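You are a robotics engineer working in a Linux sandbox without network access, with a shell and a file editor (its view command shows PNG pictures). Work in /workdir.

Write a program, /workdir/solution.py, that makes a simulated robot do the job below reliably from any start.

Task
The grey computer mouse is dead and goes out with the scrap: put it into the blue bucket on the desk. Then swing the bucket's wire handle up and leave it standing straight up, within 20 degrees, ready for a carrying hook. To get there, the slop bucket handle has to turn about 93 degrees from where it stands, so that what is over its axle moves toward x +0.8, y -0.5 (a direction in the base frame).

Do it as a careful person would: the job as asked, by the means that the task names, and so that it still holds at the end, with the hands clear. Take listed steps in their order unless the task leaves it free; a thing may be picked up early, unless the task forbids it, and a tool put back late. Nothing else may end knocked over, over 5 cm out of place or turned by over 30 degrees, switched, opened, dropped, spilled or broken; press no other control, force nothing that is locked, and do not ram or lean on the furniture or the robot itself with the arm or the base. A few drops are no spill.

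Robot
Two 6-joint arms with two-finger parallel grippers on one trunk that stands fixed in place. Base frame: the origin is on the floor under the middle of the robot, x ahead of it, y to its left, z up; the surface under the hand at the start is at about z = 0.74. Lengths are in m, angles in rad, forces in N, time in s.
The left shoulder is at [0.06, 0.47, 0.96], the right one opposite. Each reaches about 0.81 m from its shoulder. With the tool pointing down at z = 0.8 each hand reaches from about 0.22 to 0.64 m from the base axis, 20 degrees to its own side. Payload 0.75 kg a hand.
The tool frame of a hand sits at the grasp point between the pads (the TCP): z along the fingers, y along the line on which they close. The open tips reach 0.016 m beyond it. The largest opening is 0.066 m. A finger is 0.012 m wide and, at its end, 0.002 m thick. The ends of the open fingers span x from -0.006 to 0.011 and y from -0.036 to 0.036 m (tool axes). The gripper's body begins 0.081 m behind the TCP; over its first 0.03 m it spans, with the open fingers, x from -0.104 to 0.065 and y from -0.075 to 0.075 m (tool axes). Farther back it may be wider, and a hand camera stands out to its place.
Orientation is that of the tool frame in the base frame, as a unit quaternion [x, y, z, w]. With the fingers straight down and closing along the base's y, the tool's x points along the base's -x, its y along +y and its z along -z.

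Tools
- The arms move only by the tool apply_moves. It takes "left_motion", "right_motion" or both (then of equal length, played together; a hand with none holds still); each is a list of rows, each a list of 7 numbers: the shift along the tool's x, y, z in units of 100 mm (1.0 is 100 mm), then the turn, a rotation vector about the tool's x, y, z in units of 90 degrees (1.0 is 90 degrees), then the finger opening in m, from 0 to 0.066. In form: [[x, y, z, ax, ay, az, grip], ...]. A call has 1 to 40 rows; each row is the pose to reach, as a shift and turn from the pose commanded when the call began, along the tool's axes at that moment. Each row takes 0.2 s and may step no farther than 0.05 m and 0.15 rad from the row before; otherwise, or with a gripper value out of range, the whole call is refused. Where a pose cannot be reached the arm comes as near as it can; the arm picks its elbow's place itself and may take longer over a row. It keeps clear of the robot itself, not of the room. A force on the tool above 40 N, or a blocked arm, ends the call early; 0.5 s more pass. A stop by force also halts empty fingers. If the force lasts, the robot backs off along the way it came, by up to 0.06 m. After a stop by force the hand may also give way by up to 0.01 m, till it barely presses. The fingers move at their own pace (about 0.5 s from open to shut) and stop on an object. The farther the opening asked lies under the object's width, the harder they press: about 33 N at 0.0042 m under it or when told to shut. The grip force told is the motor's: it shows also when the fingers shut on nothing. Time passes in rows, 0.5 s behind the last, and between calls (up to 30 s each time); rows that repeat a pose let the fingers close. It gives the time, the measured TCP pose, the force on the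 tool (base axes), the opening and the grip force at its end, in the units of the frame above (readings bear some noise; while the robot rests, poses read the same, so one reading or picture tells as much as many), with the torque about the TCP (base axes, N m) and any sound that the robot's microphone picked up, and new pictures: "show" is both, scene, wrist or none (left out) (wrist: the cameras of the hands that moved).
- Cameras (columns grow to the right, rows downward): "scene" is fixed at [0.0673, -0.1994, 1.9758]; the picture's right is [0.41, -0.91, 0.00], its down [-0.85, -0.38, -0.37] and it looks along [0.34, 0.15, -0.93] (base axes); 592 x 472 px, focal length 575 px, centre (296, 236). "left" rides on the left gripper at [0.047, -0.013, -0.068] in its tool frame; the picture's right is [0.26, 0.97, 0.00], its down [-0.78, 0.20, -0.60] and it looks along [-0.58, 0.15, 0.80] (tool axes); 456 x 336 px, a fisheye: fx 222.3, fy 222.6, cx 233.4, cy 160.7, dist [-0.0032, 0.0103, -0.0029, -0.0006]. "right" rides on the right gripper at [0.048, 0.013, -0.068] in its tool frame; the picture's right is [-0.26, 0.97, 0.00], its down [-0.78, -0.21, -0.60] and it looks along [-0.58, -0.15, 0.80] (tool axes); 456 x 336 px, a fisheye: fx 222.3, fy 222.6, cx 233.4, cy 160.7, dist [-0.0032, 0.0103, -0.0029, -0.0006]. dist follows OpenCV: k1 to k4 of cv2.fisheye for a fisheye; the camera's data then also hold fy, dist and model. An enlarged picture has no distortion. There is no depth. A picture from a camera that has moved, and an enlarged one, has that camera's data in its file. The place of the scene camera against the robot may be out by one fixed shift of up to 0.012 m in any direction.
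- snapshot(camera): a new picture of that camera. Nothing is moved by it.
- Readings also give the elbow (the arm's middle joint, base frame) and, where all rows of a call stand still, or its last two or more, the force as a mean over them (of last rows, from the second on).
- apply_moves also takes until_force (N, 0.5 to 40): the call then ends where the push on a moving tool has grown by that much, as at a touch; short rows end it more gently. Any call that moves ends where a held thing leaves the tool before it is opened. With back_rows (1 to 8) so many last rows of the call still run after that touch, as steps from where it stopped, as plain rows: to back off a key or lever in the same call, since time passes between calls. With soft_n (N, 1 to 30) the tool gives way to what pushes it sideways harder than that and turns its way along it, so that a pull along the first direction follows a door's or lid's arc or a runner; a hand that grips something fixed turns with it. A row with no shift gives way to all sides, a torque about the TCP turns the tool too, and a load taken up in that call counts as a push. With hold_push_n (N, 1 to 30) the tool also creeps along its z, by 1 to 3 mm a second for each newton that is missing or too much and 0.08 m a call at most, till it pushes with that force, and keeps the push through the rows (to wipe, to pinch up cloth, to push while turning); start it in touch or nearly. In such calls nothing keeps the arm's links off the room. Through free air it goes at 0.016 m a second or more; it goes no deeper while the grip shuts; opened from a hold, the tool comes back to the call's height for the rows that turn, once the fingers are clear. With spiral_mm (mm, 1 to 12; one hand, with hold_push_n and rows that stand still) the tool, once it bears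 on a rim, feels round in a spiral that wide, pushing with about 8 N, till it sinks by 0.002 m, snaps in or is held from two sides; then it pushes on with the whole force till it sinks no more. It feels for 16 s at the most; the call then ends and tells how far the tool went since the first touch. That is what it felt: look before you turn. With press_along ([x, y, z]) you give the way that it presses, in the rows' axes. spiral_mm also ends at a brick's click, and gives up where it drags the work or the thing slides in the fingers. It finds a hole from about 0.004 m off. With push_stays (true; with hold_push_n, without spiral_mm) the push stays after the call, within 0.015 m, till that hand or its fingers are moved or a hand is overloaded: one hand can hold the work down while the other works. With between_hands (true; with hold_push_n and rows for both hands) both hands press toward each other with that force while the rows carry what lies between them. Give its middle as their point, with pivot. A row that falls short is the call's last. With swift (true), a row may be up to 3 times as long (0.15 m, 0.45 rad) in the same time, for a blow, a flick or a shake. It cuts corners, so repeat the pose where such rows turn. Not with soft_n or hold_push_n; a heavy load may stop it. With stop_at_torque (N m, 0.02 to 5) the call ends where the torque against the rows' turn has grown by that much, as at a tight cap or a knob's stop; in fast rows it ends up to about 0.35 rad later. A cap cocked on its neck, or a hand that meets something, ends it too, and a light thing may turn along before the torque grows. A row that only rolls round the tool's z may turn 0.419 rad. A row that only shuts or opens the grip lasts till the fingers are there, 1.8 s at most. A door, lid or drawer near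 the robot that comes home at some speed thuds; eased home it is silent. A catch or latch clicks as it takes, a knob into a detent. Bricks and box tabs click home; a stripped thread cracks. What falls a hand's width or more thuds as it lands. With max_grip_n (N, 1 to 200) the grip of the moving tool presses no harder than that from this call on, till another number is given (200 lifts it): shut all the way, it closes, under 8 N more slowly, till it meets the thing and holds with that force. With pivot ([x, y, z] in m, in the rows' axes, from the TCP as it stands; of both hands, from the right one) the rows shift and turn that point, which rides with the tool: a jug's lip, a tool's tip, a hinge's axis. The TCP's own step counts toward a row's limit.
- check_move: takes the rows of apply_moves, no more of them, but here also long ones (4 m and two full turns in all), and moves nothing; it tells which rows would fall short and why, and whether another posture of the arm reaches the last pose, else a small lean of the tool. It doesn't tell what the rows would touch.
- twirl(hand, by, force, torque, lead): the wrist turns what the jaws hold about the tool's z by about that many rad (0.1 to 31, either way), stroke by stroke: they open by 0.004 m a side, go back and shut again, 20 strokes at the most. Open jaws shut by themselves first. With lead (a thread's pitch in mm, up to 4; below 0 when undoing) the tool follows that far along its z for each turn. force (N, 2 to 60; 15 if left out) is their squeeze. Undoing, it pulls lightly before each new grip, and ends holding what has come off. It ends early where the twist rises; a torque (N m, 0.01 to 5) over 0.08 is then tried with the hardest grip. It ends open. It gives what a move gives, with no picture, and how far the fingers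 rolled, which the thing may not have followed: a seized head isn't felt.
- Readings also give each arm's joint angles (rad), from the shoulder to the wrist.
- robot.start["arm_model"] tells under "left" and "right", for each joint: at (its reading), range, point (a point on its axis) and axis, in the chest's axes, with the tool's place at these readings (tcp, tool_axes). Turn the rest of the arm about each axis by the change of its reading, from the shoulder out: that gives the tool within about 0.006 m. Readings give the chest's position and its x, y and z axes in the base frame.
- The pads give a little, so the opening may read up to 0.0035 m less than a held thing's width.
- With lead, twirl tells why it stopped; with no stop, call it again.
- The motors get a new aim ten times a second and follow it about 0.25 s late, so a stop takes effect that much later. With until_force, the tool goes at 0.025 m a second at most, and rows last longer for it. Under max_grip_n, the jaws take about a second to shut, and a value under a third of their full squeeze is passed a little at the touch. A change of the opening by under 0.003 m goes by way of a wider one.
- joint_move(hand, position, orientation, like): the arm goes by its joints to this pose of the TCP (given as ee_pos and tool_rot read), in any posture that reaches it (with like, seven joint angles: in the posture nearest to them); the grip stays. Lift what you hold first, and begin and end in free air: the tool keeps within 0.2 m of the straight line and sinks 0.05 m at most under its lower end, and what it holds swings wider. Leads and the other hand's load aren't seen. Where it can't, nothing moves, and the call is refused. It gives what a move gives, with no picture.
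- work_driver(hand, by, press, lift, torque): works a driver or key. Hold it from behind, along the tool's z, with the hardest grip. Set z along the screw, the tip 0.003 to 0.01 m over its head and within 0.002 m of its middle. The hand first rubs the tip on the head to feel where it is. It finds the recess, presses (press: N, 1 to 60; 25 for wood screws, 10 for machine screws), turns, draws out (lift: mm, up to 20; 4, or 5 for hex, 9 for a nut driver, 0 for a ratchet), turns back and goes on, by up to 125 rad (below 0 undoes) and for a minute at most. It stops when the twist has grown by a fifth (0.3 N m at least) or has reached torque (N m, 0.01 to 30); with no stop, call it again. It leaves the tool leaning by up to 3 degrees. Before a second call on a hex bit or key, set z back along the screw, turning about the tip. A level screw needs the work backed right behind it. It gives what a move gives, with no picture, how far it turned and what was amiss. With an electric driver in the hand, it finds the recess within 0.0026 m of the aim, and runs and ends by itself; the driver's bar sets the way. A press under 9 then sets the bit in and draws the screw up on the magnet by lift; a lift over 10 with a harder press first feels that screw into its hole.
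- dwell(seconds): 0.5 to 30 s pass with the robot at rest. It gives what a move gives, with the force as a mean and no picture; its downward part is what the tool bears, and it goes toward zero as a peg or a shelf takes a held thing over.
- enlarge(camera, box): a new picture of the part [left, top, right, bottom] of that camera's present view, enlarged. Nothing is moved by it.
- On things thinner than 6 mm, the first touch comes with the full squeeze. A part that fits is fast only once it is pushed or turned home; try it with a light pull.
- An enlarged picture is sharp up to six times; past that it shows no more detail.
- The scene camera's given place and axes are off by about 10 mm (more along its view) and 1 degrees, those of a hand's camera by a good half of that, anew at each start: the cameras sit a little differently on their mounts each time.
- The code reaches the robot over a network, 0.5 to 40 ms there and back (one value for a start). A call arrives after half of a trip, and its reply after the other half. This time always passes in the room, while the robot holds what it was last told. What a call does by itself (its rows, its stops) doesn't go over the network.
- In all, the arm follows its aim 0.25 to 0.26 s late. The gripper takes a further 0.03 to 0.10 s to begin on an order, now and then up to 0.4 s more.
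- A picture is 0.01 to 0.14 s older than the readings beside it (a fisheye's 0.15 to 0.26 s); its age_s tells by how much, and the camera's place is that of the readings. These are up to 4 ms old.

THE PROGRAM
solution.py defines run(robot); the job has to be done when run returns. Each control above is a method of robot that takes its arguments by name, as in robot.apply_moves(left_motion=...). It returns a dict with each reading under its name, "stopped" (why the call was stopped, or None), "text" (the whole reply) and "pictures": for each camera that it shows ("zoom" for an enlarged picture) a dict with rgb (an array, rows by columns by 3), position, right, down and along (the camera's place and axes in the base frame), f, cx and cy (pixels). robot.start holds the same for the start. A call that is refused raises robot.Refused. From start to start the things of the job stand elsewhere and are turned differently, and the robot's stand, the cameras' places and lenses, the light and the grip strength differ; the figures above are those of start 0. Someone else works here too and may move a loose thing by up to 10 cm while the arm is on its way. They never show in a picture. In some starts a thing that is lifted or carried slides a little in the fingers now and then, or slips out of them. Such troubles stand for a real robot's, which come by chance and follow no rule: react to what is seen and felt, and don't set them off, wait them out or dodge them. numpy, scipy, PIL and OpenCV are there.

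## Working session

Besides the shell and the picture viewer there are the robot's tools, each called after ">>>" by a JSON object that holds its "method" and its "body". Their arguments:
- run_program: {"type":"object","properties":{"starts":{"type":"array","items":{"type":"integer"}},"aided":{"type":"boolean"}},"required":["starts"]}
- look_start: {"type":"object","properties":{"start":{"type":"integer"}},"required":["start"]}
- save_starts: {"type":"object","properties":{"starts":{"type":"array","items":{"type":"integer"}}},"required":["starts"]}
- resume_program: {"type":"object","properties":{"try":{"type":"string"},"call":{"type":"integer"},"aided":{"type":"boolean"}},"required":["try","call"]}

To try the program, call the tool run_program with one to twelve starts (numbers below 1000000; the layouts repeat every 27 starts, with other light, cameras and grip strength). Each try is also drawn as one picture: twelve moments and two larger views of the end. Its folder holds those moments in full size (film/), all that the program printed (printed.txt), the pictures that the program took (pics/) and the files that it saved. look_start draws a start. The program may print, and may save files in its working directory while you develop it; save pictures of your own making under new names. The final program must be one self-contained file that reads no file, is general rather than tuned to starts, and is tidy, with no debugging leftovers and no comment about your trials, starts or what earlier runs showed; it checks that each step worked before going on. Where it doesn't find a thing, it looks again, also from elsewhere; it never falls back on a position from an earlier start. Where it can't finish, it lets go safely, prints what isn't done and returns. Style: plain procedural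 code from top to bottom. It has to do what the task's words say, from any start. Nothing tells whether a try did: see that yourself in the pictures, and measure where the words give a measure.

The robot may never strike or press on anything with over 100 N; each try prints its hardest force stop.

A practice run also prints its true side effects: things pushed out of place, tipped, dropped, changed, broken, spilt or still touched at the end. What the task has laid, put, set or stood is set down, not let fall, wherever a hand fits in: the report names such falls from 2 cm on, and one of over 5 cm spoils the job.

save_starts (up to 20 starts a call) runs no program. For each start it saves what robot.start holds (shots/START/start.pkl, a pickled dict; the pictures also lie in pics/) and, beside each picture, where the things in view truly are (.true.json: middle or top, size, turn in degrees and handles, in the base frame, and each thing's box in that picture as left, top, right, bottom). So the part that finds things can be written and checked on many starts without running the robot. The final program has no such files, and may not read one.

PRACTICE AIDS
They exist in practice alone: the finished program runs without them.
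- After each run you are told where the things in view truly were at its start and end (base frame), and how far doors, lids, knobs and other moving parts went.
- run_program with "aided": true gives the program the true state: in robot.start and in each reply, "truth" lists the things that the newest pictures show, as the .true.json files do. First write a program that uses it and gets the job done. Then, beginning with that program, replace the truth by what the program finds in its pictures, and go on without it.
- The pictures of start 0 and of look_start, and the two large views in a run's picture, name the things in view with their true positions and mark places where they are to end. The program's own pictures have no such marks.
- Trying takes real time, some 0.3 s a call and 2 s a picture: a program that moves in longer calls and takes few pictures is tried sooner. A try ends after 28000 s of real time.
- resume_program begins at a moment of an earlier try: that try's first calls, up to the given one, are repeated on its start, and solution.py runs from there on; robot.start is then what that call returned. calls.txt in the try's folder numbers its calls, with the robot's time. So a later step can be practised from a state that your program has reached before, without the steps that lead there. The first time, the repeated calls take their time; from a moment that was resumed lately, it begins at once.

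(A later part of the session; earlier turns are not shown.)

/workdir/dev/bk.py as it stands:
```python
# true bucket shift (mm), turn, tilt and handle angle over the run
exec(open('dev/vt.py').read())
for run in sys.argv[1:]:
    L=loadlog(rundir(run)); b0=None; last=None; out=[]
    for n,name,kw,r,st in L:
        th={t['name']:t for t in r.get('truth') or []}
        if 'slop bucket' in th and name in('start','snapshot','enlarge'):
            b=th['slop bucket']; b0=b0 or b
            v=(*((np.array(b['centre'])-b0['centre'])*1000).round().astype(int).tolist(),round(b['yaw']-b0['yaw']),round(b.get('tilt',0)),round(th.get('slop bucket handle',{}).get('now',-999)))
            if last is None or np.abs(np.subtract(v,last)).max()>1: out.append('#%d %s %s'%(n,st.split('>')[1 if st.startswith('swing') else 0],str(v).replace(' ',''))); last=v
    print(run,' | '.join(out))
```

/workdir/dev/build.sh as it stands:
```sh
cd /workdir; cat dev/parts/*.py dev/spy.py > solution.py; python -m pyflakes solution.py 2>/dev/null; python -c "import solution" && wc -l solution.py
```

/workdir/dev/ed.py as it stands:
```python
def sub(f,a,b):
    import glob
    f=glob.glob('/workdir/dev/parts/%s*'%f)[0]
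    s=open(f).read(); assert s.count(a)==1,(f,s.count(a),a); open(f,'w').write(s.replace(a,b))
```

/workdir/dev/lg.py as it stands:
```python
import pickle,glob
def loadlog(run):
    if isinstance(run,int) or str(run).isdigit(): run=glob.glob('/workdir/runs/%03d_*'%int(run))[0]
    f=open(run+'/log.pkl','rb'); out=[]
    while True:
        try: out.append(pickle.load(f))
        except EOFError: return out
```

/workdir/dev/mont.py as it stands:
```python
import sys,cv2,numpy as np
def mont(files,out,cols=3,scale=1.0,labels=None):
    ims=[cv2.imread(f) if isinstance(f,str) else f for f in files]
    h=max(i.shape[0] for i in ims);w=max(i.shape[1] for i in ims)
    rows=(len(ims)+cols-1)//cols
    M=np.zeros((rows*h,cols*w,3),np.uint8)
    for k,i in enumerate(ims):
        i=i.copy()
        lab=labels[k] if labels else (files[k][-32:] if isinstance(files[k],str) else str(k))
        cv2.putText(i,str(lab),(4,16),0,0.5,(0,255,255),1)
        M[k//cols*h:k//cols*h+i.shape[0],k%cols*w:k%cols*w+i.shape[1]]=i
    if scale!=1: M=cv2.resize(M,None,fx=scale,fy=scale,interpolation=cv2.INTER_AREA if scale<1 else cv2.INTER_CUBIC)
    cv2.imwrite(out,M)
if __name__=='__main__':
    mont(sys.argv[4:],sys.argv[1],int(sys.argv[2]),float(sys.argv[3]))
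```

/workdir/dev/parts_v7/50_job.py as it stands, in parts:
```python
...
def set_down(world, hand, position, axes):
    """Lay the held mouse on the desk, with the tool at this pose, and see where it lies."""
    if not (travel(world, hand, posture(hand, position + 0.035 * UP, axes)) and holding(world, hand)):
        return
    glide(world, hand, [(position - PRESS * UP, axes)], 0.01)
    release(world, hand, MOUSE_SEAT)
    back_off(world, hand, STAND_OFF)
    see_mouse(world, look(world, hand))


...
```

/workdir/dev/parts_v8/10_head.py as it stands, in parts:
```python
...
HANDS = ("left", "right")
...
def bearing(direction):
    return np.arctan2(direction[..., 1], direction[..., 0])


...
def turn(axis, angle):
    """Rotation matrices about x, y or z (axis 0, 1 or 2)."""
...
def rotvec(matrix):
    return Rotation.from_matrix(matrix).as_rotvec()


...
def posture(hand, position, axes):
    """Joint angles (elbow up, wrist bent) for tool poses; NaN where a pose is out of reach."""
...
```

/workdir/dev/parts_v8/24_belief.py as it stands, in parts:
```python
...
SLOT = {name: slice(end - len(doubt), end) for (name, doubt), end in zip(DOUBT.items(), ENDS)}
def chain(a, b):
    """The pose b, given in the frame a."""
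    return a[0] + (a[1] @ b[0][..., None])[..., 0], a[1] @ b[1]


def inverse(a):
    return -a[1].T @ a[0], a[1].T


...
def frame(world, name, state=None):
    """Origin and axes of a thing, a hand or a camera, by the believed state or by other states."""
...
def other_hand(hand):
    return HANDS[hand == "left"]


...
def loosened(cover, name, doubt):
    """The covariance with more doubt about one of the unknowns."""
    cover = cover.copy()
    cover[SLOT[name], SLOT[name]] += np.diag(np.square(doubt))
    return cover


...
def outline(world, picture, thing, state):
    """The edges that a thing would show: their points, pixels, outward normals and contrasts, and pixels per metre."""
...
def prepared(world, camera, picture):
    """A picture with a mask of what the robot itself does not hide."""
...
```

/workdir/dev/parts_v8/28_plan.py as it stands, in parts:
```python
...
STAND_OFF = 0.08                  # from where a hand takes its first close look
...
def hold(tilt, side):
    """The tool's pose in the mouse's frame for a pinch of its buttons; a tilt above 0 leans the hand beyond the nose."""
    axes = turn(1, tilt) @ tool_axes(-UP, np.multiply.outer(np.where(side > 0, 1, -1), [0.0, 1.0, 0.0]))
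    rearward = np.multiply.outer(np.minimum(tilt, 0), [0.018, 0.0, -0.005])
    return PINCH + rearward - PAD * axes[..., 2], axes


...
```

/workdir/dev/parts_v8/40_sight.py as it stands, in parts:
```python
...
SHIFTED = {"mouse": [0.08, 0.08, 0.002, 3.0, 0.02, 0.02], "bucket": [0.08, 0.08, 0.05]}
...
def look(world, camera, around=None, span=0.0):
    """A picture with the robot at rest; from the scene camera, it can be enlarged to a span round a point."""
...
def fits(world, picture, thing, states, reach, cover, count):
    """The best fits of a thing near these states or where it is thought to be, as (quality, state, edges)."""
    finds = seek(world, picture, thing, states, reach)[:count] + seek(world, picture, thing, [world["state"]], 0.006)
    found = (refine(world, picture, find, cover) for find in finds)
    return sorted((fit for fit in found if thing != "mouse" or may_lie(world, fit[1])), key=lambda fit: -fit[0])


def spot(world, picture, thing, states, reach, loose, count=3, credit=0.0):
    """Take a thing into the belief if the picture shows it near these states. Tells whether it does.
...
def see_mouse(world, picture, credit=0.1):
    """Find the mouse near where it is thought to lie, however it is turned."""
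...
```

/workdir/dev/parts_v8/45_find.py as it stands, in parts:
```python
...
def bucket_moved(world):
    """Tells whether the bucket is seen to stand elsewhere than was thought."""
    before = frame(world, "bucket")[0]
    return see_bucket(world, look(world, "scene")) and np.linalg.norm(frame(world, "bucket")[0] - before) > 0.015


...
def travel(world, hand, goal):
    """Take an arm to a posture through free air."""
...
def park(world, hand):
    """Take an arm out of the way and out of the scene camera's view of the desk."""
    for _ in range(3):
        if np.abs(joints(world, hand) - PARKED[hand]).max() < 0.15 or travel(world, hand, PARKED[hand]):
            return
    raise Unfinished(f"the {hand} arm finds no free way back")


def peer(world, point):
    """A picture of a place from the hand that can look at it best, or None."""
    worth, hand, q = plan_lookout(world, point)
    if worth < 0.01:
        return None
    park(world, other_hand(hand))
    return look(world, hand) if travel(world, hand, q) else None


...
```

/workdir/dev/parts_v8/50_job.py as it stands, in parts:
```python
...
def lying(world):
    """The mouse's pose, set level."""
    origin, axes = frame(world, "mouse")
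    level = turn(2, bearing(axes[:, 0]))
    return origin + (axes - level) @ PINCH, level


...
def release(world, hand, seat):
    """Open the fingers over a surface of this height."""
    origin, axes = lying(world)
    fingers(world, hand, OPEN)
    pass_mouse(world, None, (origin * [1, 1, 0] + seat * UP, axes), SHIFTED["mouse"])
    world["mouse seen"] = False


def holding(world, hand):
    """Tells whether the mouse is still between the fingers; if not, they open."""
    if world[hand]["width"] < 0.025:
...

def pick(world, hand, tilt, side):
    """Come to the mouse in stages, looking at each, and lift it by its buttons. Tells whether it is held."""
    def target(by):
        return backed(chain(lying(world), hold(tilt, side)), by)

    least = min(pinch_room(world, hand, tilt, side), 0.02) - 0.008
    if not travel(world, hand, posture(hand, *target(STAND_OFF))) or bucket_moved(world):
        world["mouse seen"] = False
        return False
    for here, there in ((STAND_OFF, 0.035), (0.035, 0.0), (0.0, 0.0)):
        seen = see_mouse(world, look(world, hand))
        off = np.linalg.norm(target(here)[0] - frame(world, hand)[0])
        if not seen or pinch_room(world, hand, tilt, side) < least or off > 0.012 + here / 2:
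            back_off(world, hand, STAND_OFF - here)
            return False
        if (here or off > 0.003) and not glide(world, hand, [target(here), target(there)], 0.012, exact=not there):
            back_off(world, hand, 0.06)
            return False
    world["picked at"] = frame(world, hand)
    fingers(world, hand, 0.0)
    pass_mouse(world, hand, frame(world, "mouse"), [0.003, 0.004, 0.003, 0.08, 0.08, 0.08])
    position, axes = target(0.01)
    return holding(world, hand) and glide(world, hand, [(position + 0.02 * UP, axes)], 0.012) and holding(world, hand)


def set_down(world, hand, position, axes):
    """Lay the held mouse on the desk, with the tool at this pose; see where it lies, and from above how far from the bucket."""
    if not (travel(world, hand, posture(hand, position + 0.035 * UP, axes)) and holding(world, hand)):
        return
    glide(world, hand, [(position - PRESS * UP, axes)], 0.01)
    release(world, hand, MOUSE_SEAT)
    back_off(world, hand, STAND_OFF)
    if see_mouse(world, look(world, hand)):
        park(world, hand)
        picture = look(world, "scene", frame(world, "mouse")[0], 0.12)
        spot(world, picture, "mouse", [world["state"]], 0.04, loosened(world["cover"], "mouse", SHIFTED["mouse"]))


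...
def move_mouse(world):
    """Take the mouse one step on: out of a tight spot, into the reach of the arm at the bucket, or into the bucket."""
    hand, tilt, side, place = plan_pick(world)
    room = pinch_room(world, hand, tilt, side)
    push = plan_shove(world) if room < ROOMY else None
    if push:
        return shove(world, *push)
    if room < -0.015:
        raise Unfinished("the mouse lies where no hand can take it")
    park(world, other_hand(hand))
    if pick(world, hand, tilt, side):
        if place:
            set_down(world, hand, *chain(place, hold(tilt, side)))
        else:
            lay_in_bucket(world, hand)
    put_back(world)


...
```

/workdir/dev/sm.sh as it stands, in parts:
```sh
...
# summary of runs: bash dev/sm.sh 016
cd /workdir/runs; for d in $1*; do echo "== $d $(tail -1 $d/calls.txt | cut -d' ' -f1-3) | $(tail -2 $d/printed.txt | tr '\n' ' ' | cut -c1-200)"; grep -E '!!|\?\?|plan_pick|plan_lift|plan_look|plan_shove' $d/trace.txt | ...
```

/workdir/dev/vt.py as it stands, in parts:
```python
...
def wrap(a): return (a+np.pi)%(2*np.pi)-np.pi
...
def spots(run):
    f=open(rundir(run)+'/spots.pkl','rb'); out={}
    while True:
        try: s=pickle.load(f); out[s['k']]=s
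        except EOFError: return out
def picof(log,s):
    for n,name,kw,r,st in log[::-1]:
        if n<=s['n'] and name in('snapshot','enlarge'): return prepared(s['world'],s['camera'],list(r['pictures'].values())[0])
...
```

>>> {"method": "resume_program", "body": {"try": "029_start239", "call": 88, "aided": true}}

```text
start 239: the program ran to its end; ended at 351 s after 152 calls; force stops 0; side effects: none; picture: runs/034_start239/film.png
truly, at the start (base frame, m): grey mouse middle [0.51, -0.377, 0.762], turned -118.0 degrees; slop bucket middle [0.477, 0.099, 0.872], turned -136.0 degrees; slop bucket handle middle [0.385, 0.194, 0.978], turned to 93.0 degrees (shut 93.0, open -93.0); grey headphones middle [0.52, -0.635, 1.121], turned -90.0 degrees; computer music button middle [0.376, 0.519, 0.788], slid to -0.0 (shut 0.0, open 0.003); computer backup button middle [0.376, 0.561, 0.788], slid to -0.0 (shut 0.0, open 0.003); white memory card middle [0.29, 0.46, 0.759], turned -90.0 degrees; black memory card middle [0.25, 0.46, 0.759], turned -90.0 degrees; red memory card middle [0.23, 0.46, 0.759], turned -90.0 degrees; blue memory card middle [0.21, 0.46, 0.759], turned -90.0 degrees; memory card rack middle [0.25, 0.46, 0.747], turned -90.0 degrees; computer power button middle [0.376, 0.645, 0.788], slid to -0.0 (shut 0.0, open 0.003); computer middle [0.45, 0.56, 0.785], turned -90.0 degrees
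truly, at the end (base frame, m): grey mouse middle [0.507, 0.115, 0.763], turned 126.0 degrees; slop bucket middle [0.48, 0.097, 0.872], turned -136.0 degrees; slop bucket handle middle [0.477, 0.1, 1.118], turned to 1.8 degrees (shut 93.0, open -93.0); grey headphones middle [0.52, -0.635, 1.121], turned -90.0 degrees; red memory card middle [0.23, 0.46, 0.759], turned -90.0 degrees; black memory card middle [0.25, 0.46, 0.759], turned -90.0 degrees; white memory card middle [0.29, 0.46, 0.759], turned -90.0 degrees; memory card rack middle [0.25, 0.46, 0.747], turned -90.0 degrees; mouse mat middle [0.443, -0.275, 0.741], turned -180.0 degrees; computer middle [0.45, 0.56, 0.785], turned -90.0 degrees
truly, parts that move: slop bucket handle turns from 93 (shut) to -93 (open) degrees: 93 at the start, 1.8 to 93 on the way, 1.8 at the end; computer music button slides from 0 (shut) to 3 (open) mm: -0 at the start, -0 to -0 on the way, -0 at the end; computer backup button slides from 0 (shut) to 3 (open) mm: -0 at the start, -0 to -0 on the way, -0 at the end; computer power button slides from 0 (shut) to 3 (open) mm: -0 at the start, -0 to -0 on the way, -0 at the end; computer write button slides from 0 (shut) to 3 (open) mm: -0 at the start, -0 to -0 on the way, -0 at the end; curved monitor power switch turns from 0 (shut) to 24 (open) degrees: 24 at the start, 24 to 24 on the way, 24 at the end
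The mouse has slipped from the fingers.
The mouse lies in the bucket and the handle stands upright.
```

```bash
cd /workdir && grep -v '^      dq' runs/034_start239/trace.txt | grep -v 'scene bucket' | sed -E 's/; the commanded pose.*//; s/\(the readings.*//; s/ +/ /g' | cut -c1-170 | head -60; python dev/bk.py 34.239
```

```text
 s1 scene desk ok [0.58, 0.58, 0.33, 0.21, 'n200/339'] [-0.014 0.067] 0.3s
#5 153.6 survey>park>travel>follow r 17 [ 0.235 -0.474 1.049] F [10 2 6] w 0.0657 
 s4 scene handle ok [0.79, 0.79, 'n67/125'] [-0.032] err [0.02] 0.1s
 s6 scene mouse ok [0.68, 0.67, 0.67, 0.29, 'n229/229'] [ 0.406 -0.071 0.761 2.857 0.001] err [-0.016 0.014 0.002 -0.005 0.001] 0.3s
 plan_pick left tilt 37 side -0.7 room 0.029 None from [ 0.406 -0.071 2.857]
#12 164.4 move_mouse>pick>travel>follow l 15 [0.451 0.329 1.124] F [-11 8 -6] w 0.066 
#15 167.8 move_mouse>pick>travel>follow l 8 [0.444 0.182 1.1 ] F [-8 11 -5] w 0.066 
#18 171.2 move_mouse>pick>travel>follow l 8 [0.395 0.061 1.077] F [-7 15 -2] w 0.066 
#21 174.5 move_mouse>pick>travel>follow l 8 [ 0.304 -0.048 1.05 ] F [-3 17 -2] w 0.066 
#24 178.7 move_mouse>pick>travel>follow l 12 [ 0.319 -0.049 0.827] F [0 3 4] w 0.066 
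 s12 left left ok [0.86, 0.86, 0.86, 0.86, 'n178/272'] [-0. 0. 0.005 -0.003 -0.003 0.004] 1.8s
 s13 left mouse ok [0.59, 0.59, 0.3, 0.28, 'n225/225'] [ 0.416 -0.08 0.761 2.86 0.002] err [-0.006 0.005 0.002 -0.002 0.002] 0.4s
#29 185.3 move_mouse>pick>glide l 8 [ 0.363 -0.06 0.791] F [-8 16 5] w 0.066 
 s14 left mouse ok [0.69, 0.69, 0.35, 0.26, 'n200/204'] [ 0.438 -0.059 0.761 2.881 0.003] err [-0.004 0.003 0.002 0.001 0.003] 0.4s
#32 188.4 move_mouse>pick>back_off><genexpr>>glide l 6 [ 0.338 -0.053 0.829] F [ 8 -20 -9] w 0.066 
 plan_pick left tilt 48 side -1.0 room 0.006 None from [ 0.438 -0.059 2.881]
#33 190.9 move_mouse>pick>travel>follow l 7 [ 0.345 -0.031 0.817] F [-2 6 5] w 0.066 
 s16 left mouse ok [0.62, 0.62, 0.62, 0.37, 'n215/215'] [ 0.439 -0.059 0.761 2.88 0.006] err [-0.003 0.003 0.002 0. 0.006] 0.4s
#38 195.6 move_mouse>pick>glide l 7 [ 0.38 -0.038 0.789] F [-7 14 7] w 0.066 
 s17 left mouse ok [0.67, 0.66, 0.66, 0.28, 'n198/198'] [ 0.44 -0.059 0.761 2.88 0.008] err [-0.002 0.003 0.002 -0. 0.008] 0.5s
#41 198.9 move_mouse>pick>glide l 6 [ 0.406 -0.044 0.765] F [-7 16 7] w 0.066 
 s18 left mouse ok [0.57, 0.56, 0.4, 0.39, 'n180/183'] [ 0.44 -0.059 0.761 2.88 0.011] err [-0.002 0.003 0.002 -0. 0.011] 0.4s
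#44 201.9 move_mouse>pick>fingers l 4 [ 0.406 -0.045 0.766] F [-7 16 7] w 0.0414 
#45 203.6 move_mouse>pick>glide l 6 [ 0.398 -0.043 0.791] F [ 9 -18 -12] w 0.0414 
 s19 left mouse ok [0.62, 0.62, 0.61, 0.6, 'n124/182'] [ 0.434 -0.056 0.787 2.883 0.027] err [-0. 0.004 0.002 0.003 0.01 ] 0.3s
 plan_entry 0.020 pitch 36 0.5s
#48 207.8 move_mouse>lay_in_bucket>over_bucket>hoist>follow l 11 [ 0.393 -0.093 0.86 ] F [ 6 -17 -4] w 0.0 !! stopped in row 8 (left hand): the held thing left the tool
#51 210.5 move_mouse>lay_in_bucket>over_bucket>holding>release>fingers l 4 [ 0.391 -0.093 0.859] F [ 4 -11 -3] w 0.066 
#54 214.2 survey>park>travel>follow l 9 [ 0.364 -0.118 1.017] F [ 6 -26 0] w 0.066 
#57 217.7 survey>park>travel>follow l 8 [ 0.437 -0.024 1.088] F [ 5 -12 -1] w 0.066 
#60 225.4 survey>park>travel>follow l 30 [0.212 0.563 1.135] F [8 3 7] w 0.066 
 s24 scene handle ok [0.74, 0.74, 'n65/125'] [-0.052] err [0.001] 0.1s
 s26 scene mouse ok [0.69, 0.68, 0.68, 0.24, 'n203/230'] [ 0.426 -0.068 0.761 3.033 0.003] err [-0.006 0.003 0.002 -0.004 0.003] 0.4s
 plan_pick left tilt 41 side -0.9 room 0.024 None from [ 0.426 -0.068 3.033]
#67 236.5 move_mouse>pick>travel>follow l 20 [0.493 0.229 1.137] F [-11 10 -7] w 0.066 
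#70 239.8 move_mouse>pick>travel>follow l 8 [0.462 0.093 1.119] F [-8 10 -4] w 0.066 
#73 243.2 move_mouse>pick>travel>follow l 8 [ 0.396 -0.02 1.097] F [-6 17 -4] w 0.066 
#76 246.7 move_mouse>pick>travel>follow l 9 [ 0.339 -0.089 1.002] F [ 0 -2 4] w 0.066 
#79 250.2 move_mouse>pick>travel>follow l 9 [ 0.34 -0.054 0.829] F [ 0 -3 5] w 0.066 
 s32 left mouse ok [0.62, 0.62, 0.62, 0.25, 'n216/216'] [ 0.426 -0.069 0.76 3.034 0.003] err [-0.006 0.002 0.001 -0.003 0.003] 0.4s
#84 254.7 move_mouse>pick>glide l 7 [ 0.369 -0.06 0.794] F [-6 15 6] w 0.066 
 s33 left mouse ok [0.65, 0.65, 0.65, 0.36, 'n199/199'] [ 0.426 -0.069 0.76 3.035 0.002] err [-0.006 0.002 0.001 -0.002 0.002] 0.3s
#87 257.8 move_mouse>pick>glide l 6 [ 0.393 -0.062 0.766] F [-9 21 6] w 0.066 
#88 259.1 move_mouse>pick>glide l 4 [ 0.393 -0.061 0.764] F [ 6 -18 -4] w 0.066 
 s34 left mouse ok [0.61, 0.6, 0.6, 0.38, 'n176/178'] [ 0.427 -0.07 0.76 3.035 0.005] err [-0.005 0.001 0.001 -0.002 0.005] 0.3s
#91 262.0 move_mouse>pick>fingers l 4 [ 0.393 -0.061 0.764] F [ 3 -7 0] w 0.0409 
#92 263.7 move_mouse>pick>glide l 6 [ 0.384 -0.057 0.779] F [ 9 -22 -11] w 0.0409 
 s35 left mouse ok [0.57, 0.57, 0.56, 0.56, 'n122/180'] [ 0.421 -0.066 0.776 3.019 0.023] err [-0.002 -0. 0.002 -0.018 0.005] 0.2s
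 plan_entry 0.020 pitch 32 0.3s
#95 268.0 move_mouse>lay_in_bucket>over_bucket>hoist>follow l 10 [ 0.406 -0.125 0.89 ] F [ 0 -5 -8] w 0.0409 
#98 272.6 move_mouse>lay_in_bucket>over_bucket>hoist>follow l 14 [ 0.43 -0.085 1.065] F [ 1 -3 -9] w 0.0413 
#101 278.6 move_mouse>lay_in_bucket>over_bucket>travel>follow l 21 [0.378 0.076 1.135] F [ 12 -15 6] w 0.0413 
 s38 left mouse ok [0.57, 0.43, 0.42, 0.41, 'n126/162'] [ 0.394 0.071 1.093 -3.058 1.255] err [-0. 0. 0.006 -0.807 -0.036] 0.3s
 s39 left bucket ok [0.84, 0.83, 0.83, 0.83, 'n80/117'] [0.474 0.098 2.333] err [-0.003 -0.001 -0.006] 0.2s
 plan_entry 0.020 pitch 46 0.4s
#104 282.4 move_mouse>lay_in_bucket>over_bucket>travel>follow l 7 [0.417 0.061 1.134] F [-8 12 -8] w 0.0413 
#105 285.8 move_mouse>lay_in_bucket l 14 [0.476 0.099 0.878] F [ 2 -1 4] w 0.0413 
#106 287.9 move_mouse>lay_in_bucket l 8 [0.478 0.105 0.838] F [ 0 -3 8] w 0.0413 
#107 289.4 move_mouse>lay_in_bucket>release>fingers l 4 [0.477 0.107 0.834] F [ 1 -1 4] w 0.066 
#108 291.9 move_mouse>lay_in_bucket>climb l 10 [0.477 0.098 0.933] F [ 1 0 -8] w 0.066 
34.239 #0  (0,0,0,0,0,93) | #133 scoop (0,0,0,0,0,74) | #136 sweep (3,-2,0,0,0,44) | #139 sweep (3,-2,0,0,0,14) | #142 true_up (3,-2,0,0,0,2)
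```

```bash
cd /workdir; cat > dev/t18.py <<'E'
# belief error of the bucket relative to the mouse at the first left stand-off look, with the mouse secretly shifted
exec(open('/workdir/dev/vt.py').read())
np.set_printoptions(precision=0)
import copy
for d in sorted(glob.glob('runs/02[4-7]_*')+glob.glob('runs/033_*'))[int(sys.argv[1])::2]:
    run=d[5:8].lstrip('0')+'.'+d.split('start')[1]; S=spots(run); L=loadlog(d)
    out=[run]
    for hand in ('right','left'):
        ks=[k for k,s in S.items() if s['camera']==hand and s['thing']=='mouse']
        if not ks: continue
        s=S[ks[0]]; w=s['world']; e=outline(w,prepared(w,'scene',L[0][3]['pictures']['scene']),'mouse',w['state']); out.append('vis %.2f'%(len(e['at'])/e['whole']))
    th=s['truth']
    def err(w):
        o,a=frame(w,'mouse'); m=o+a@[0,-0.0045,0.019]; dy=wrap(bearing(a[:,0])-np.radians(th['grey mouse']['yaw']+90))
        return 1000*((turn(2,-dy)@(frame(w,'bucket')[0]-m))[:2]-(np.array(th['slop bucket']['centre'])-th['grey mouse']['centre'])[:2])
    pic=picof(L,s)
    for shift in ([0,0],[-.02,-.023]):
      out.append('|')
      for first in (0,1):
        w=copy.deepcopy(s['world']); w['state'][SLOT['mouse']][:2]+=shift
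        if first:
            f=fits(w,pic,'bucket',[w['state']],0.04,w['cover'],3); ok=spot(w,pic,'bucket',[w['state']],0.04,w['cover'],credit=.15)
            if not any(shift): out.append('q %.2f'%(f[0][0] if f else 0))
            if not ok: out.append('-'); continue
        see_mouse(w,pic); out.append(err(w))
    print(*out,flush=True)
E
export OMP_NUM_THREADS=1 OPENBLAS_NUM_THREADS=1; (python dev/t18.py 0 > /tmp/a.txt & python dev/t18.py 1 > /tmp/b.txt; wait); cat /tmp/a.txt /tmp/b.txt | sort -n
```

```text
24.54 vis 0.00 vis 0.79 | [-2. -2.] q 0.43 [ 3. -5.] | [10. 21.] [ 5. -5.]
24.55 vis 0.31 vis 1.00 | [-1. -3.] q 0.25 [-1. -4.] | [ -1. -20.] [-4. -4.]
24.56 vis 0.64 vis 1.00 | [ 4. -5.] q 0.27 [ 0. -5.] | [15. 18.] [-1. -5.]
24.57 vis 0.02 vis 0.53 | [-4. -2.] q 0.00 - | [  1. -13.] -
24.58 vis 0.55 vis 0.96 | [ 21. -11.] q 0.00 - | [ 13. -10.] -
24.59 vis 0.46 vis 0.88 | [-0. -3.] q 0.24 [-2. -5.] | [ -1. -14.] [-4. -6.]
24.60 vis 0.45 vis 1.00 | [ 2. -2.] q 0.30 [ 4. -4.] | [17. 20.] [ 6. -4.]
24.61 vis 0.65 vis 1.00 | [  6. -14.] q 0.11 - | [14.  9.] -
24.63 vis 0.12 vis 1.00 | [-7. -1.] q 0.26 [-5. -4.] | [-12. -14.] [-9. -6.]
24.64 vis 0.66 vis 0.77 | [ 0. -7.] q 0.00 - | [20. 16.] -
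24.65 vis 0.08 vis 0.31 | [-1.  4.] q 0.29 [ 4. -4.] | [11. 26.] [ 5. -6.]
24.66 vis 0.03 | [6. 4.] q 0.00 - | [24. 26.] -
25.62 vis 0.10 vis 0.13 | [ 9. -6.] q 0.00 - | [29. 17.] -
25.67 vis 0.37 vis 0.69 | [-9. -2.] q 0.26 [-0. -4.] | [ -2. -13.] [ 3. -5.]
25.68 vis 0.63 vis 0.40 | [ 0. -1.] q 0.28 [ 3. -4.] | [18. 20.] [ 3. -4.]
25.69 vis 0.01 vis 0.52 | [-0. -8.] q 0.23 [-2. -6.] | [ -2. -16.] [-2. -6.]
25.71 vis 0.08 vis 0.58 | [-2.  2.] q 0.31 [ 1. -3.] | [ 8. 25.] [ 2. -4.]
25.72 vis 0.47 vis 0.89 | [-9. -0.] q 0.20 [-10.  -5.] | [-15. -26.] [-15.  -6.]
25.73 vis 0.03 vis 0.95 | [-4. -6.] q 0.21 [-5. -5.] | [  3. -26.] [-4. -5.]
25.74 vis 0.02 vis 1.00 | [ 2. -5.] q 0.23 [-2. -5.] | [  5. -24.] [-7. -5.]
25.75 vis 0.53 vis 1.00 | [-8. -1.] q 0.26 [-7. -4.] | [ -5. -16.] [-8. -5.]
25.76 vis 0.23 vis 0.90 | [ 1. -1.] q 0.26 [ 2. -4.] | [ 4. -3.] [ 2. -4.]
25.77 vis 0.17 vis 0.49 | [-6. -3.] q 0.29 [-4. -5.] | [ -1. -25.] [-4. -6.]
25.80 vis 0.65 vis 0.54 | [-1. -1.] q 0.00 - | [ 10. -24.] -
26.69 vis 0.02 vis 0.53 | [-3. -7.] q 0.23 [-3. -6.] | [ -3. -15.] [-4. -5.]
26.70 vis 0.39 vis 1.00 | [-3.  4.] q 0.25 [ 1. -2.] | [ 8. 27.] [ 2. -3.]
26.72 vis 0.46 vis 1.00 | [-13.  -4.] q 0.26 [-19.  -6.] | [-14. -33.] [-21.  -6.]
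26.78 vis 0.25 vis 0.27 | [-2.  1.] q 0.00 - | [15. 25.] -
26.79 vis 0.00 vis 0.99 | [ 4. -5.] q 0.28 [ 4. -6.] | [22. 15.] [ 1. -5.]
26.81 vis 0.13 vis 0.38 | [-2. -1.] q 0.26 [ 1. -2.] | [12. 21.] [-0. -3.]
26.82 vis 0.49 vis 1.00 | [ 0. -2.] q 0.26 [-1. -4.] | [ -3. -10.] [-5. -5.]
26.84 vis 0.12 vis 0.54 | [-8. -3.] q 0.00 - | [ -7. -12.] -
26.87 vis 0.56 vis 1.00 | [-3.  0.] q 0.26 [-2.  0.] | [15. 21.] [23. -5.]
26.88 vis 0.06 vis 0.63 | [-9. -0.] q 0.00 - | [ -7. -14.] -
26.89 vis 0.13 vis 0.13 | [ 5. -3.] q 0.00 - | [ 5. -2.] -
26.93 vis 0.29 | [-1.  1.] q 0.00 - | [16. 23.] -
27.107 vis 0.63 vis 0.57 | [ 3. -4.] q 0.00 - | [ 14. -21.] -
27.115 vis 0.20 vis 1.00 | [-5. -0.] q 0.00 - | [-5. -7.] -
27.116 vis 0.42 vis 0.00 | [ 5. -6.] q 0.00 - | [25. 17.] -
27.122 vis 0.11 vis 0.00 | [ 2. -5.] q 0.00 - | [19. 16.] -
27.134 vis 0.20 vis 0.29 | [-1. -5.] q 0.00 - | [  5. -20.] -
27.142 vis 0.02 vis 0.86 | [-10.   0.] q 0.00 - | [-13. -10.] -
27.143 vis 0.55 vis 0.46 | [-9.  6.] q 0.00 - | [ 4. 29.] -
27.149 vis 0.18 vis 0.52 | [ 2. -3.] q 0.00 - | [20. 18.] -
33.222 vis 0.63 vis 1.00 | [0. 1.] q 0.26 [1. 0.] | [19. 24.] [ 3. -3.]
33.229 vis 0.05 vis 0.47 | [-1. -3.] q 0.30 [-1. -3.] | [  0. -11.] [ 1. -6.]
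33.231 vis 0.05 vis 0.66 | [-1. -4.] q 0.28 [-1. -4.] | [18. 19.] [ 1. -3.]
33.233 vis 0.74 vis 0.73 | [-1.  1.] q 0.30 [-1. -1.] | [17. 24.] [ 1. -4.]
33.239 vis 0.42 vis 1.00 | [-1. -3.] q 0.27 [-0. -4.] | [  2. -29.] [ 3. -6.]
33.25 vis 0.29 vis 1.00 | [ 1. -2.] q 0.25 [ 1. -3.] | [-3. -6.] [-3. -4.]
33.3 vis 0.21 vis 0.43 | [-3. -1.] q 0.00 - | [ 1. -7.] -
33.48 vis 0.01 vis 0.64 | [-2. -4.] q 0.25 [-2. -4.] | [  0. -19.] [-5. -6.]
33.49 vis 0.20 vis 0.59 | [-2. -2.] q 0.27 [-1. -2.] | [17. 21.] [ 4. -3.]
33.6 vis 0.42 vis 0.50 | [ 2. -2.] q 0.25 [ 3. -3.] | [14. -1.] [ 8. -5.]
```

```bash
cd /workdir && python - <<'E'
exec(open('dev/ed.py').read())
sub('50','''    """Lay the held mouse on the desk, with the tool at this pose; see where it lies, and from above how far from the bucket."""''','''    """Lay the held mouse on the desk, with the tool at this pose, and see where it lies."""''')
sub('50','''    if see_mouse(world, look(world, hand)):
        park(world, hand)
        picture = look(world, "scene", frame(world, "mouse")[0], 0.12)
        spot(world, picture, "mouse", [world["state"]], 0.04, loosened(world["cover"], "mouse", SHIFTED["mouse"]))
''','''    see_mouse(world, look(world, hand))
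''')
sub('50','''def pick(world, hand, tilt, side):''','''def approach(world, hand, pose):
    """Bring a hand to a pose near the mouse. Tells whether it got there with the bucket where it was.

    The mouse as seen from above and the bucket as seen from the hand tell a shifted mouse from an arm that is off its readings."""
    world["mouse seen"] = False
    park(world, other_hand(hand))
    if not travel(world, hand, posture(hand, *pose)) or bucket_moved(world):
        return False
    picture = look(world, "scene", frame(world, "mouse")[0], 0.12)
    spot(world, picture, "mouse", [world["state"]], 0.05, loosened(world["cover"], "mouse", SHIFTED["mouse"]))
    spot(world, look(world, hand), "bucket", [world["state"]], 0.04, world["cover"], credit=0.15)
    return True


def pick(world, hand, tilt, side):''')
sub('50','''    if not travel(world, hand, posture(hand, *target(STAND_OFF))) or bucket_moved(world):
        world["mouse seen"] = False
        return False
''','''    if not approach(world, hand, target(STAND_OFF)):
        return False
''')
sub('50','''    world["mouse seen"] = False
    park(world, other_hand(hand))
    if not travel(world, hand, posture(hand, *above)) or bucket_moved(world):
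        return
''','''    if not approach(world, hand, above):
        return
''')
sub('50','''    park(world, other_hand(hand))
    if pick(world''','''    if pick(world''')
E
bash dev/build.sh
cat > dev/t21.py <<'E'
# the stand-off bucket fit in all logged stand-off pictures: quality and what it does to the mouse's error
exec(open('/workdir/dev/vt.py').read())
np.set_printoptions(precision=0)
import copy
for d in sorted(glob.glob('runs/02[4-7]_*')+glob.glob('runs/033_*'))[int(sys.argv[1])::2]:
    run=d[5:8].lstrip('0')+'.'+d.split('start')[1]; S=spots(run); L=loadlog(d); out=[run]
    for k,s in S.items():
        if s['camera'] in HANDS and s['thing']=='mouse' and not s['world']['holder'] and (S[k-1]['thing'] in HANDS or (S[k-1]['camera']=='scene' and S[k-1]['thing']=='bucket')):
            th=s['truth']; pic=picof(L,s)
            def err(w):
                o,a=frame(w,'mouse'); m=o+a@[0,-0.0045,0.019]; dy=wrap(bearing(a[:,0])-np.radians(th['grey mouse']['yaw']+90))
                return 1000*((turn(2,-dy)@(frame(w,'bucket')[0]-m))[:2]-(np.array(th['slop bucket']['centre'])-th['grey mouse']['centre'])[:2])
            w=copy.deepcopy(s['world']); f=fits(w,pic,'bucket',[w['state']],0.04,w['cover'],3)
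            if spot(w,pic,'bucket',[w['state']],0.04,w['cover'],credit=.15):
                w0=copy.deepcopy(s['world']); see_mouse(w,pic); see_mouse(w0,pic); h=s['camera']
                rel=[chain(inverse(frame(x,h)),chain(lying(x),hold(0.,-1))) for x in (w0,w)]
                out+=['|',h[0],'q %.2f'%f[0][0],err(w0),err(w),'d %.1f %.1f'%(1000*np.linalg.norm(rel[0][0]-rel[1][0]),np.degrees(np.linalg.norm(rotvec(rel[0][1].T@rel[1][1]))))]
    if len(out)>1: print(*out,flush=True)
E
export OMP_NUM_THREADS=1 OPENBLAS_NUM_THREADS=1; (python dev/t21.py 0 > /tmp/a.txt & python dev/t21.py 1 > /tmp/b.txt; wait); cat /tmp/a.txt /tmp/b.txt | sort -n | sed -E 's/ +/ /g; s/\.( |\])/\1/g'
```

```text
1762 solution.py
24.54 | r q 0.24 [-1 -1] [-1 -5] d 0.8 0.8 | l q 0.43 [-2 -2] [ 3 -5] d 0.7 2.2
24.55 | r q 0.28 [ 1 -1] [-3 -3] d 1.2 0.5 | l q 0.25 [-1 -3] [-1 -4] d 0.2 0.1
24.56 | r q 0.27 [ 2 -4] [ 1 -7] d 0.6 0.9 | l q 0.27 [ 4 -5] [ 0 -5] d 0.3 1.4
24.59 | r q 0.20 [-2 -1] [ 1 -6] d 1.4 0.8 | l q 0.24 [-0 -3] [-2 -5] d 1.1 0.7
24.60 | r q 0.20 [ 1 -2] [ 1 -4] d 0.4 0.4 | l q 0.30 [ 2 -2] [ 4 -4] d 0.2 0.6
24.63 | r q 0.21 [-3 -0] [-1 -5] d 1.1 1.1 | l q 0.26 [-7 -1] [-5 -4] d 1.0 0.2
24.65 | r q 0.31 [0 5] [ 2 -4] d 1.6 1.9 | l q 0.29 [-1 4] [ 4 -4] d 1.0 0.7 | r q 0.24 [-4 -1] [-2 -2] d 1.5 0.8 | l q 0.31 [-0 -1] [ 1 -4] d 1.3 0.6
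25.67 | l q 0.26 [-9 -2] [-0 -4] d 0.1 1.5
25.68 | l q 0.28 [ 0 -1] [ 3 -4] d 0.6 0.3
25.69 | l q 0.23 [-0 -8] [-2 -6] d 0.3 0.2
25.71 | r q 0.22 [-4 3] [-5 -1] d 0.6 1.0 | l q 0.31 [-2 2] [ 1 -3] d 0.2 1.5
25.72 | r q 0.24 [-6 1] [-2 -3] d 0.7 0.9 | l q 0.20 [-9 -0] [-10 -5] d 1.0 1.2 | l q 0.24 [-1 -0] [-0 -2] d 2.5 0.7 | r q 0.22 [ 2 -1] [ 2 -2] d 1.0 0.5 | l q 0.24 [-4 -1] [-3 -3] d 0.3 0.7 | l q 0.24 [-3 -6] [-5 -4] d 1.9 1.9 | l q 0.31 [-2 -6] [ 1 -6] d 0.3 1.1 | l q 0.32 [-2 -1] [-2 -2] d 1.3 1.3 | l q 0.36 [-3 -0] [-2 -2] d 1.0 1.5
25.73 | l q 0.21 [-4 -6] [-5 -5] d 1.1 0.2
25.74 | r q 0.23 [ 1 -4] [ 3 -5] d 0.4 0.3 | l q 0.23 [ 2 -5] [-2 -5] d 0.1 1.8
25.75 | l q 0.26 [-8 -1] [-7 -4] d 0.8 0.5 | l q 0.29 [ 1 -1] [ 1 -2] d 2.0 0.8
25.76 | r q 0.22 [-3 0] [ 2 -6] d 2.1 1.0 | l q 0.26 [ 1 -1] [ 2 -4] d 0.3 0.5
25.77 | r q 0.20 [-10 -0] [ 1 -5] d 0.7 0.7 | l q 0.29 [-6 -3] [-4 -5] d 0.3 0.4
26.69 | l q 0.23 [-3 -7] [-3 -6] d 0.6 0.3
26.70 | r q 0.26 [-3 3] [ 1 -4] d 2.5 1.3 | l q 0.25 [-3 4] [ 1 -2] d 1.1 0.4
26.72 | r q 0.25 [-11 -2] [-4 -1] d 0.2 0.6 | l q 0.26 [-13 -4] [-19 -6] d 1.4 3.1
26.79 | r q 0.41 [-3 -4] [-3 -4] d 0.2 0.3 | r q 0.23 [ 6 -5] [ 7 -7] d 0.2 0.1 | l q 0.28 [ 4 -5] [ 4 -6] d 0.8 0.4
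26.81 | l q 0.26 [-2 -1] [ 1 -2] d 0.5 1.0
26.82 | l q 0.26 [ 0 -2] [-1 -4] d 0.7 1.3 | l q 0.30 [ 2 -1] [ 2 -2] d 2.2 0.9 | l q 0.34 [ 2 -1] [ 2 -3] d 3.2 0.7
26.87 | r q 0.20 [-4 -0] [ 2 -6] d 1.6 0.7 | l q 0.26 [-3 0] [-2 0] d 0.5 0.3
27.134 | r q 0.25 [-4 -0] [1 0] d 0.3 0.2
27.142 | l q 0.20 [ 2 -4] [ 2 -4] d 0.2 0.4 | l q 0.31 [-0 -3] [ 0 -3] d 1.1 0.9
33.222 | r q 0.22 [-8 2] [-2 -4] d 0.9 1.1 | l q 0.26 [0 1] [1 0] d 3.0 0.8
33.229 | l q 0.30 [-1 -3] [-1 -3] d 1.3 0.6
33.231 | r q 0.27 [-1 -3] [ 2 -4] d 0.3 0.2 | l q 0.28 [-1 -4] [-1 -4] d 0.4 0.4
33.233 | r q 0.33 [-3 5] [-3 -0] d 1.1 1.1 | l q 0.30 [-1 1] [-1 -1] d 1.3 1.4 | l q 0.29 [-2 -0] [ 0 -1] d 1.4 1.7
33.239 | r q 0.19 [-5 -4] [-0 -3] d 0.2 0.6 | l q 0.27 [-1 -3] [-0 -4] d 1.0 1.2
33.25 | r q 0.25 [ 1 -4] [ 0 -5] d 0.1 0.3 | l q 0.25 [ 1 -2] [ 1 -3] d 1.3 1.2
33.48 | l q 0.25 [-2 -4] [-2 -4] d 0.9 1.2
33.49 | r q 0.24 [-3 -0] [ 3 -4] d 0.8 0.6 | l q 0.27 [-2 -2] [-1 -2] d 0.2 0.7
33.6 | r q 0.16 [-4 1] [ 3 -5] d 1.0 1.1 | l q 0.25 [ 2 -2] [ 3 -3] d 1.4 0.6 | l q 0.20 [ 0 -1] [ 1 -3] d 2.3 0.8 | l q 0.22 [-2 -1] [-1 -2] d 2.1 0.7
```

>>> {"method": "resume_program", "body": {"try": "029_start239", "call": 88, "aided": true}}

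```text
start 239: the program ran to its end; ended at 426 s after 218 calls; force stops 0; side effects: none; picture: runs/035_start239/film.png
truly, at the start (base frame, m): grey mouse middle [0.51, -0.377, 0.762], turned -118.0 degrees; slop bucket middle [0.477, 0.099, 0.872], turned -136.0 degrees; slop bucket handle middle [0.385, 0.194, 0.978], turned to 93.0 degrees (shut 93.0, open -93.0); grey headphones middle [0.52, -0.635, 1.121], turned -90.0 degrees; computer music button middle [0.376, 0.519, 0.788], slid to -0.0 (shut 0.0, open 0.003); computer backup button middle [0.376, 0.561, 0.788], slid to -0.0 (shut 0.0, open 0.003); white memory card middle [0.29, 0.46, 0.759], turned -90.0 degrees; black memory card middle [0.25, 0.46, 0.759], turned -90.0 degrees; red memory card middle [0.23, 0.46, 0.759], turned -90.0 degrees; blue memory card middle [0.21, 0.46, 0.759], turned -90.0 degrees; memory card rack middle [0.25, 0.46, 0.747], turned -90.0 degrees; computer power button middle [0.376, 0.645, 0.788], slid to -0.0 (shut 0.0, open 0.003); computer middle [0.45, 0.56, 0.785], turned -90.0 degrees
truly, at the end (base frame, m): grey mouse middle [0.499, 0.113, 0.763], turned 136.0 degrees; slop bucket middle [0.478, 0.096, 0.872], turned -135.0 degrees; slop bucket handle middle [0.479, 0.095, 1.118], turned to -0.8 degrees (shut 93.0, open -93.0); grey headphones middle [0.52, -0.635, 1.121], turned -90.0 degrees; red memory card middle [0.23, 0.46, 0.759], turned -90.0 degrees; black memory card middle [0.25, 0.46, 0.759], turned -90.0 degrees; white memory card middle [0.29, 0.46, 0.759], turned -90.0 degrees; memory card rack middle [0.25, 0.46, 0.747], turned -90.0 degrees; mouse mat middle [0.443, -0.275, 0.741], turned -180.0 degrees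; computer middle [0.45, 0.56, 0.785], turned -90.0 degrees
truly, parts that move: slop bucket handle turns from 93 (shut) to -93 (open) degrees: 93 at the start, -0.8 to 93 on the way, -0.8 at the end; computer music button slides from 0 (shut) to 3 (open) mm: -0 at the start, -0 to -0 on the way, -0 at the end; computer backup button slides from 0 (shut) to 3 (open) mm: -0 at the start, -0 to -0 on the way, -0 at the end; computer power button slides from 0 (shut) to 3 (open) mm: -0 at the start, -0 to -0 on the way, -0 at the end; computer write button slides from 0 (shut) to 3 (open) mm: -0 at the start, -0 to -0 on the way, -0 at the end; curved monitor power switch turns from 0 (shut) to 24 (open) degrees: 24 at the start, 24 to 24 on the way, 24 at the end; microphone turns from 0 (shut) to 80 (open) degrees: 0 at the start, 0 to 0 on the way, 0 at the end
The mouse has slipped from the fingers.
The mouse has slipped from the fingers.
The mouse lies in the bucket and the handle stands upright.
```

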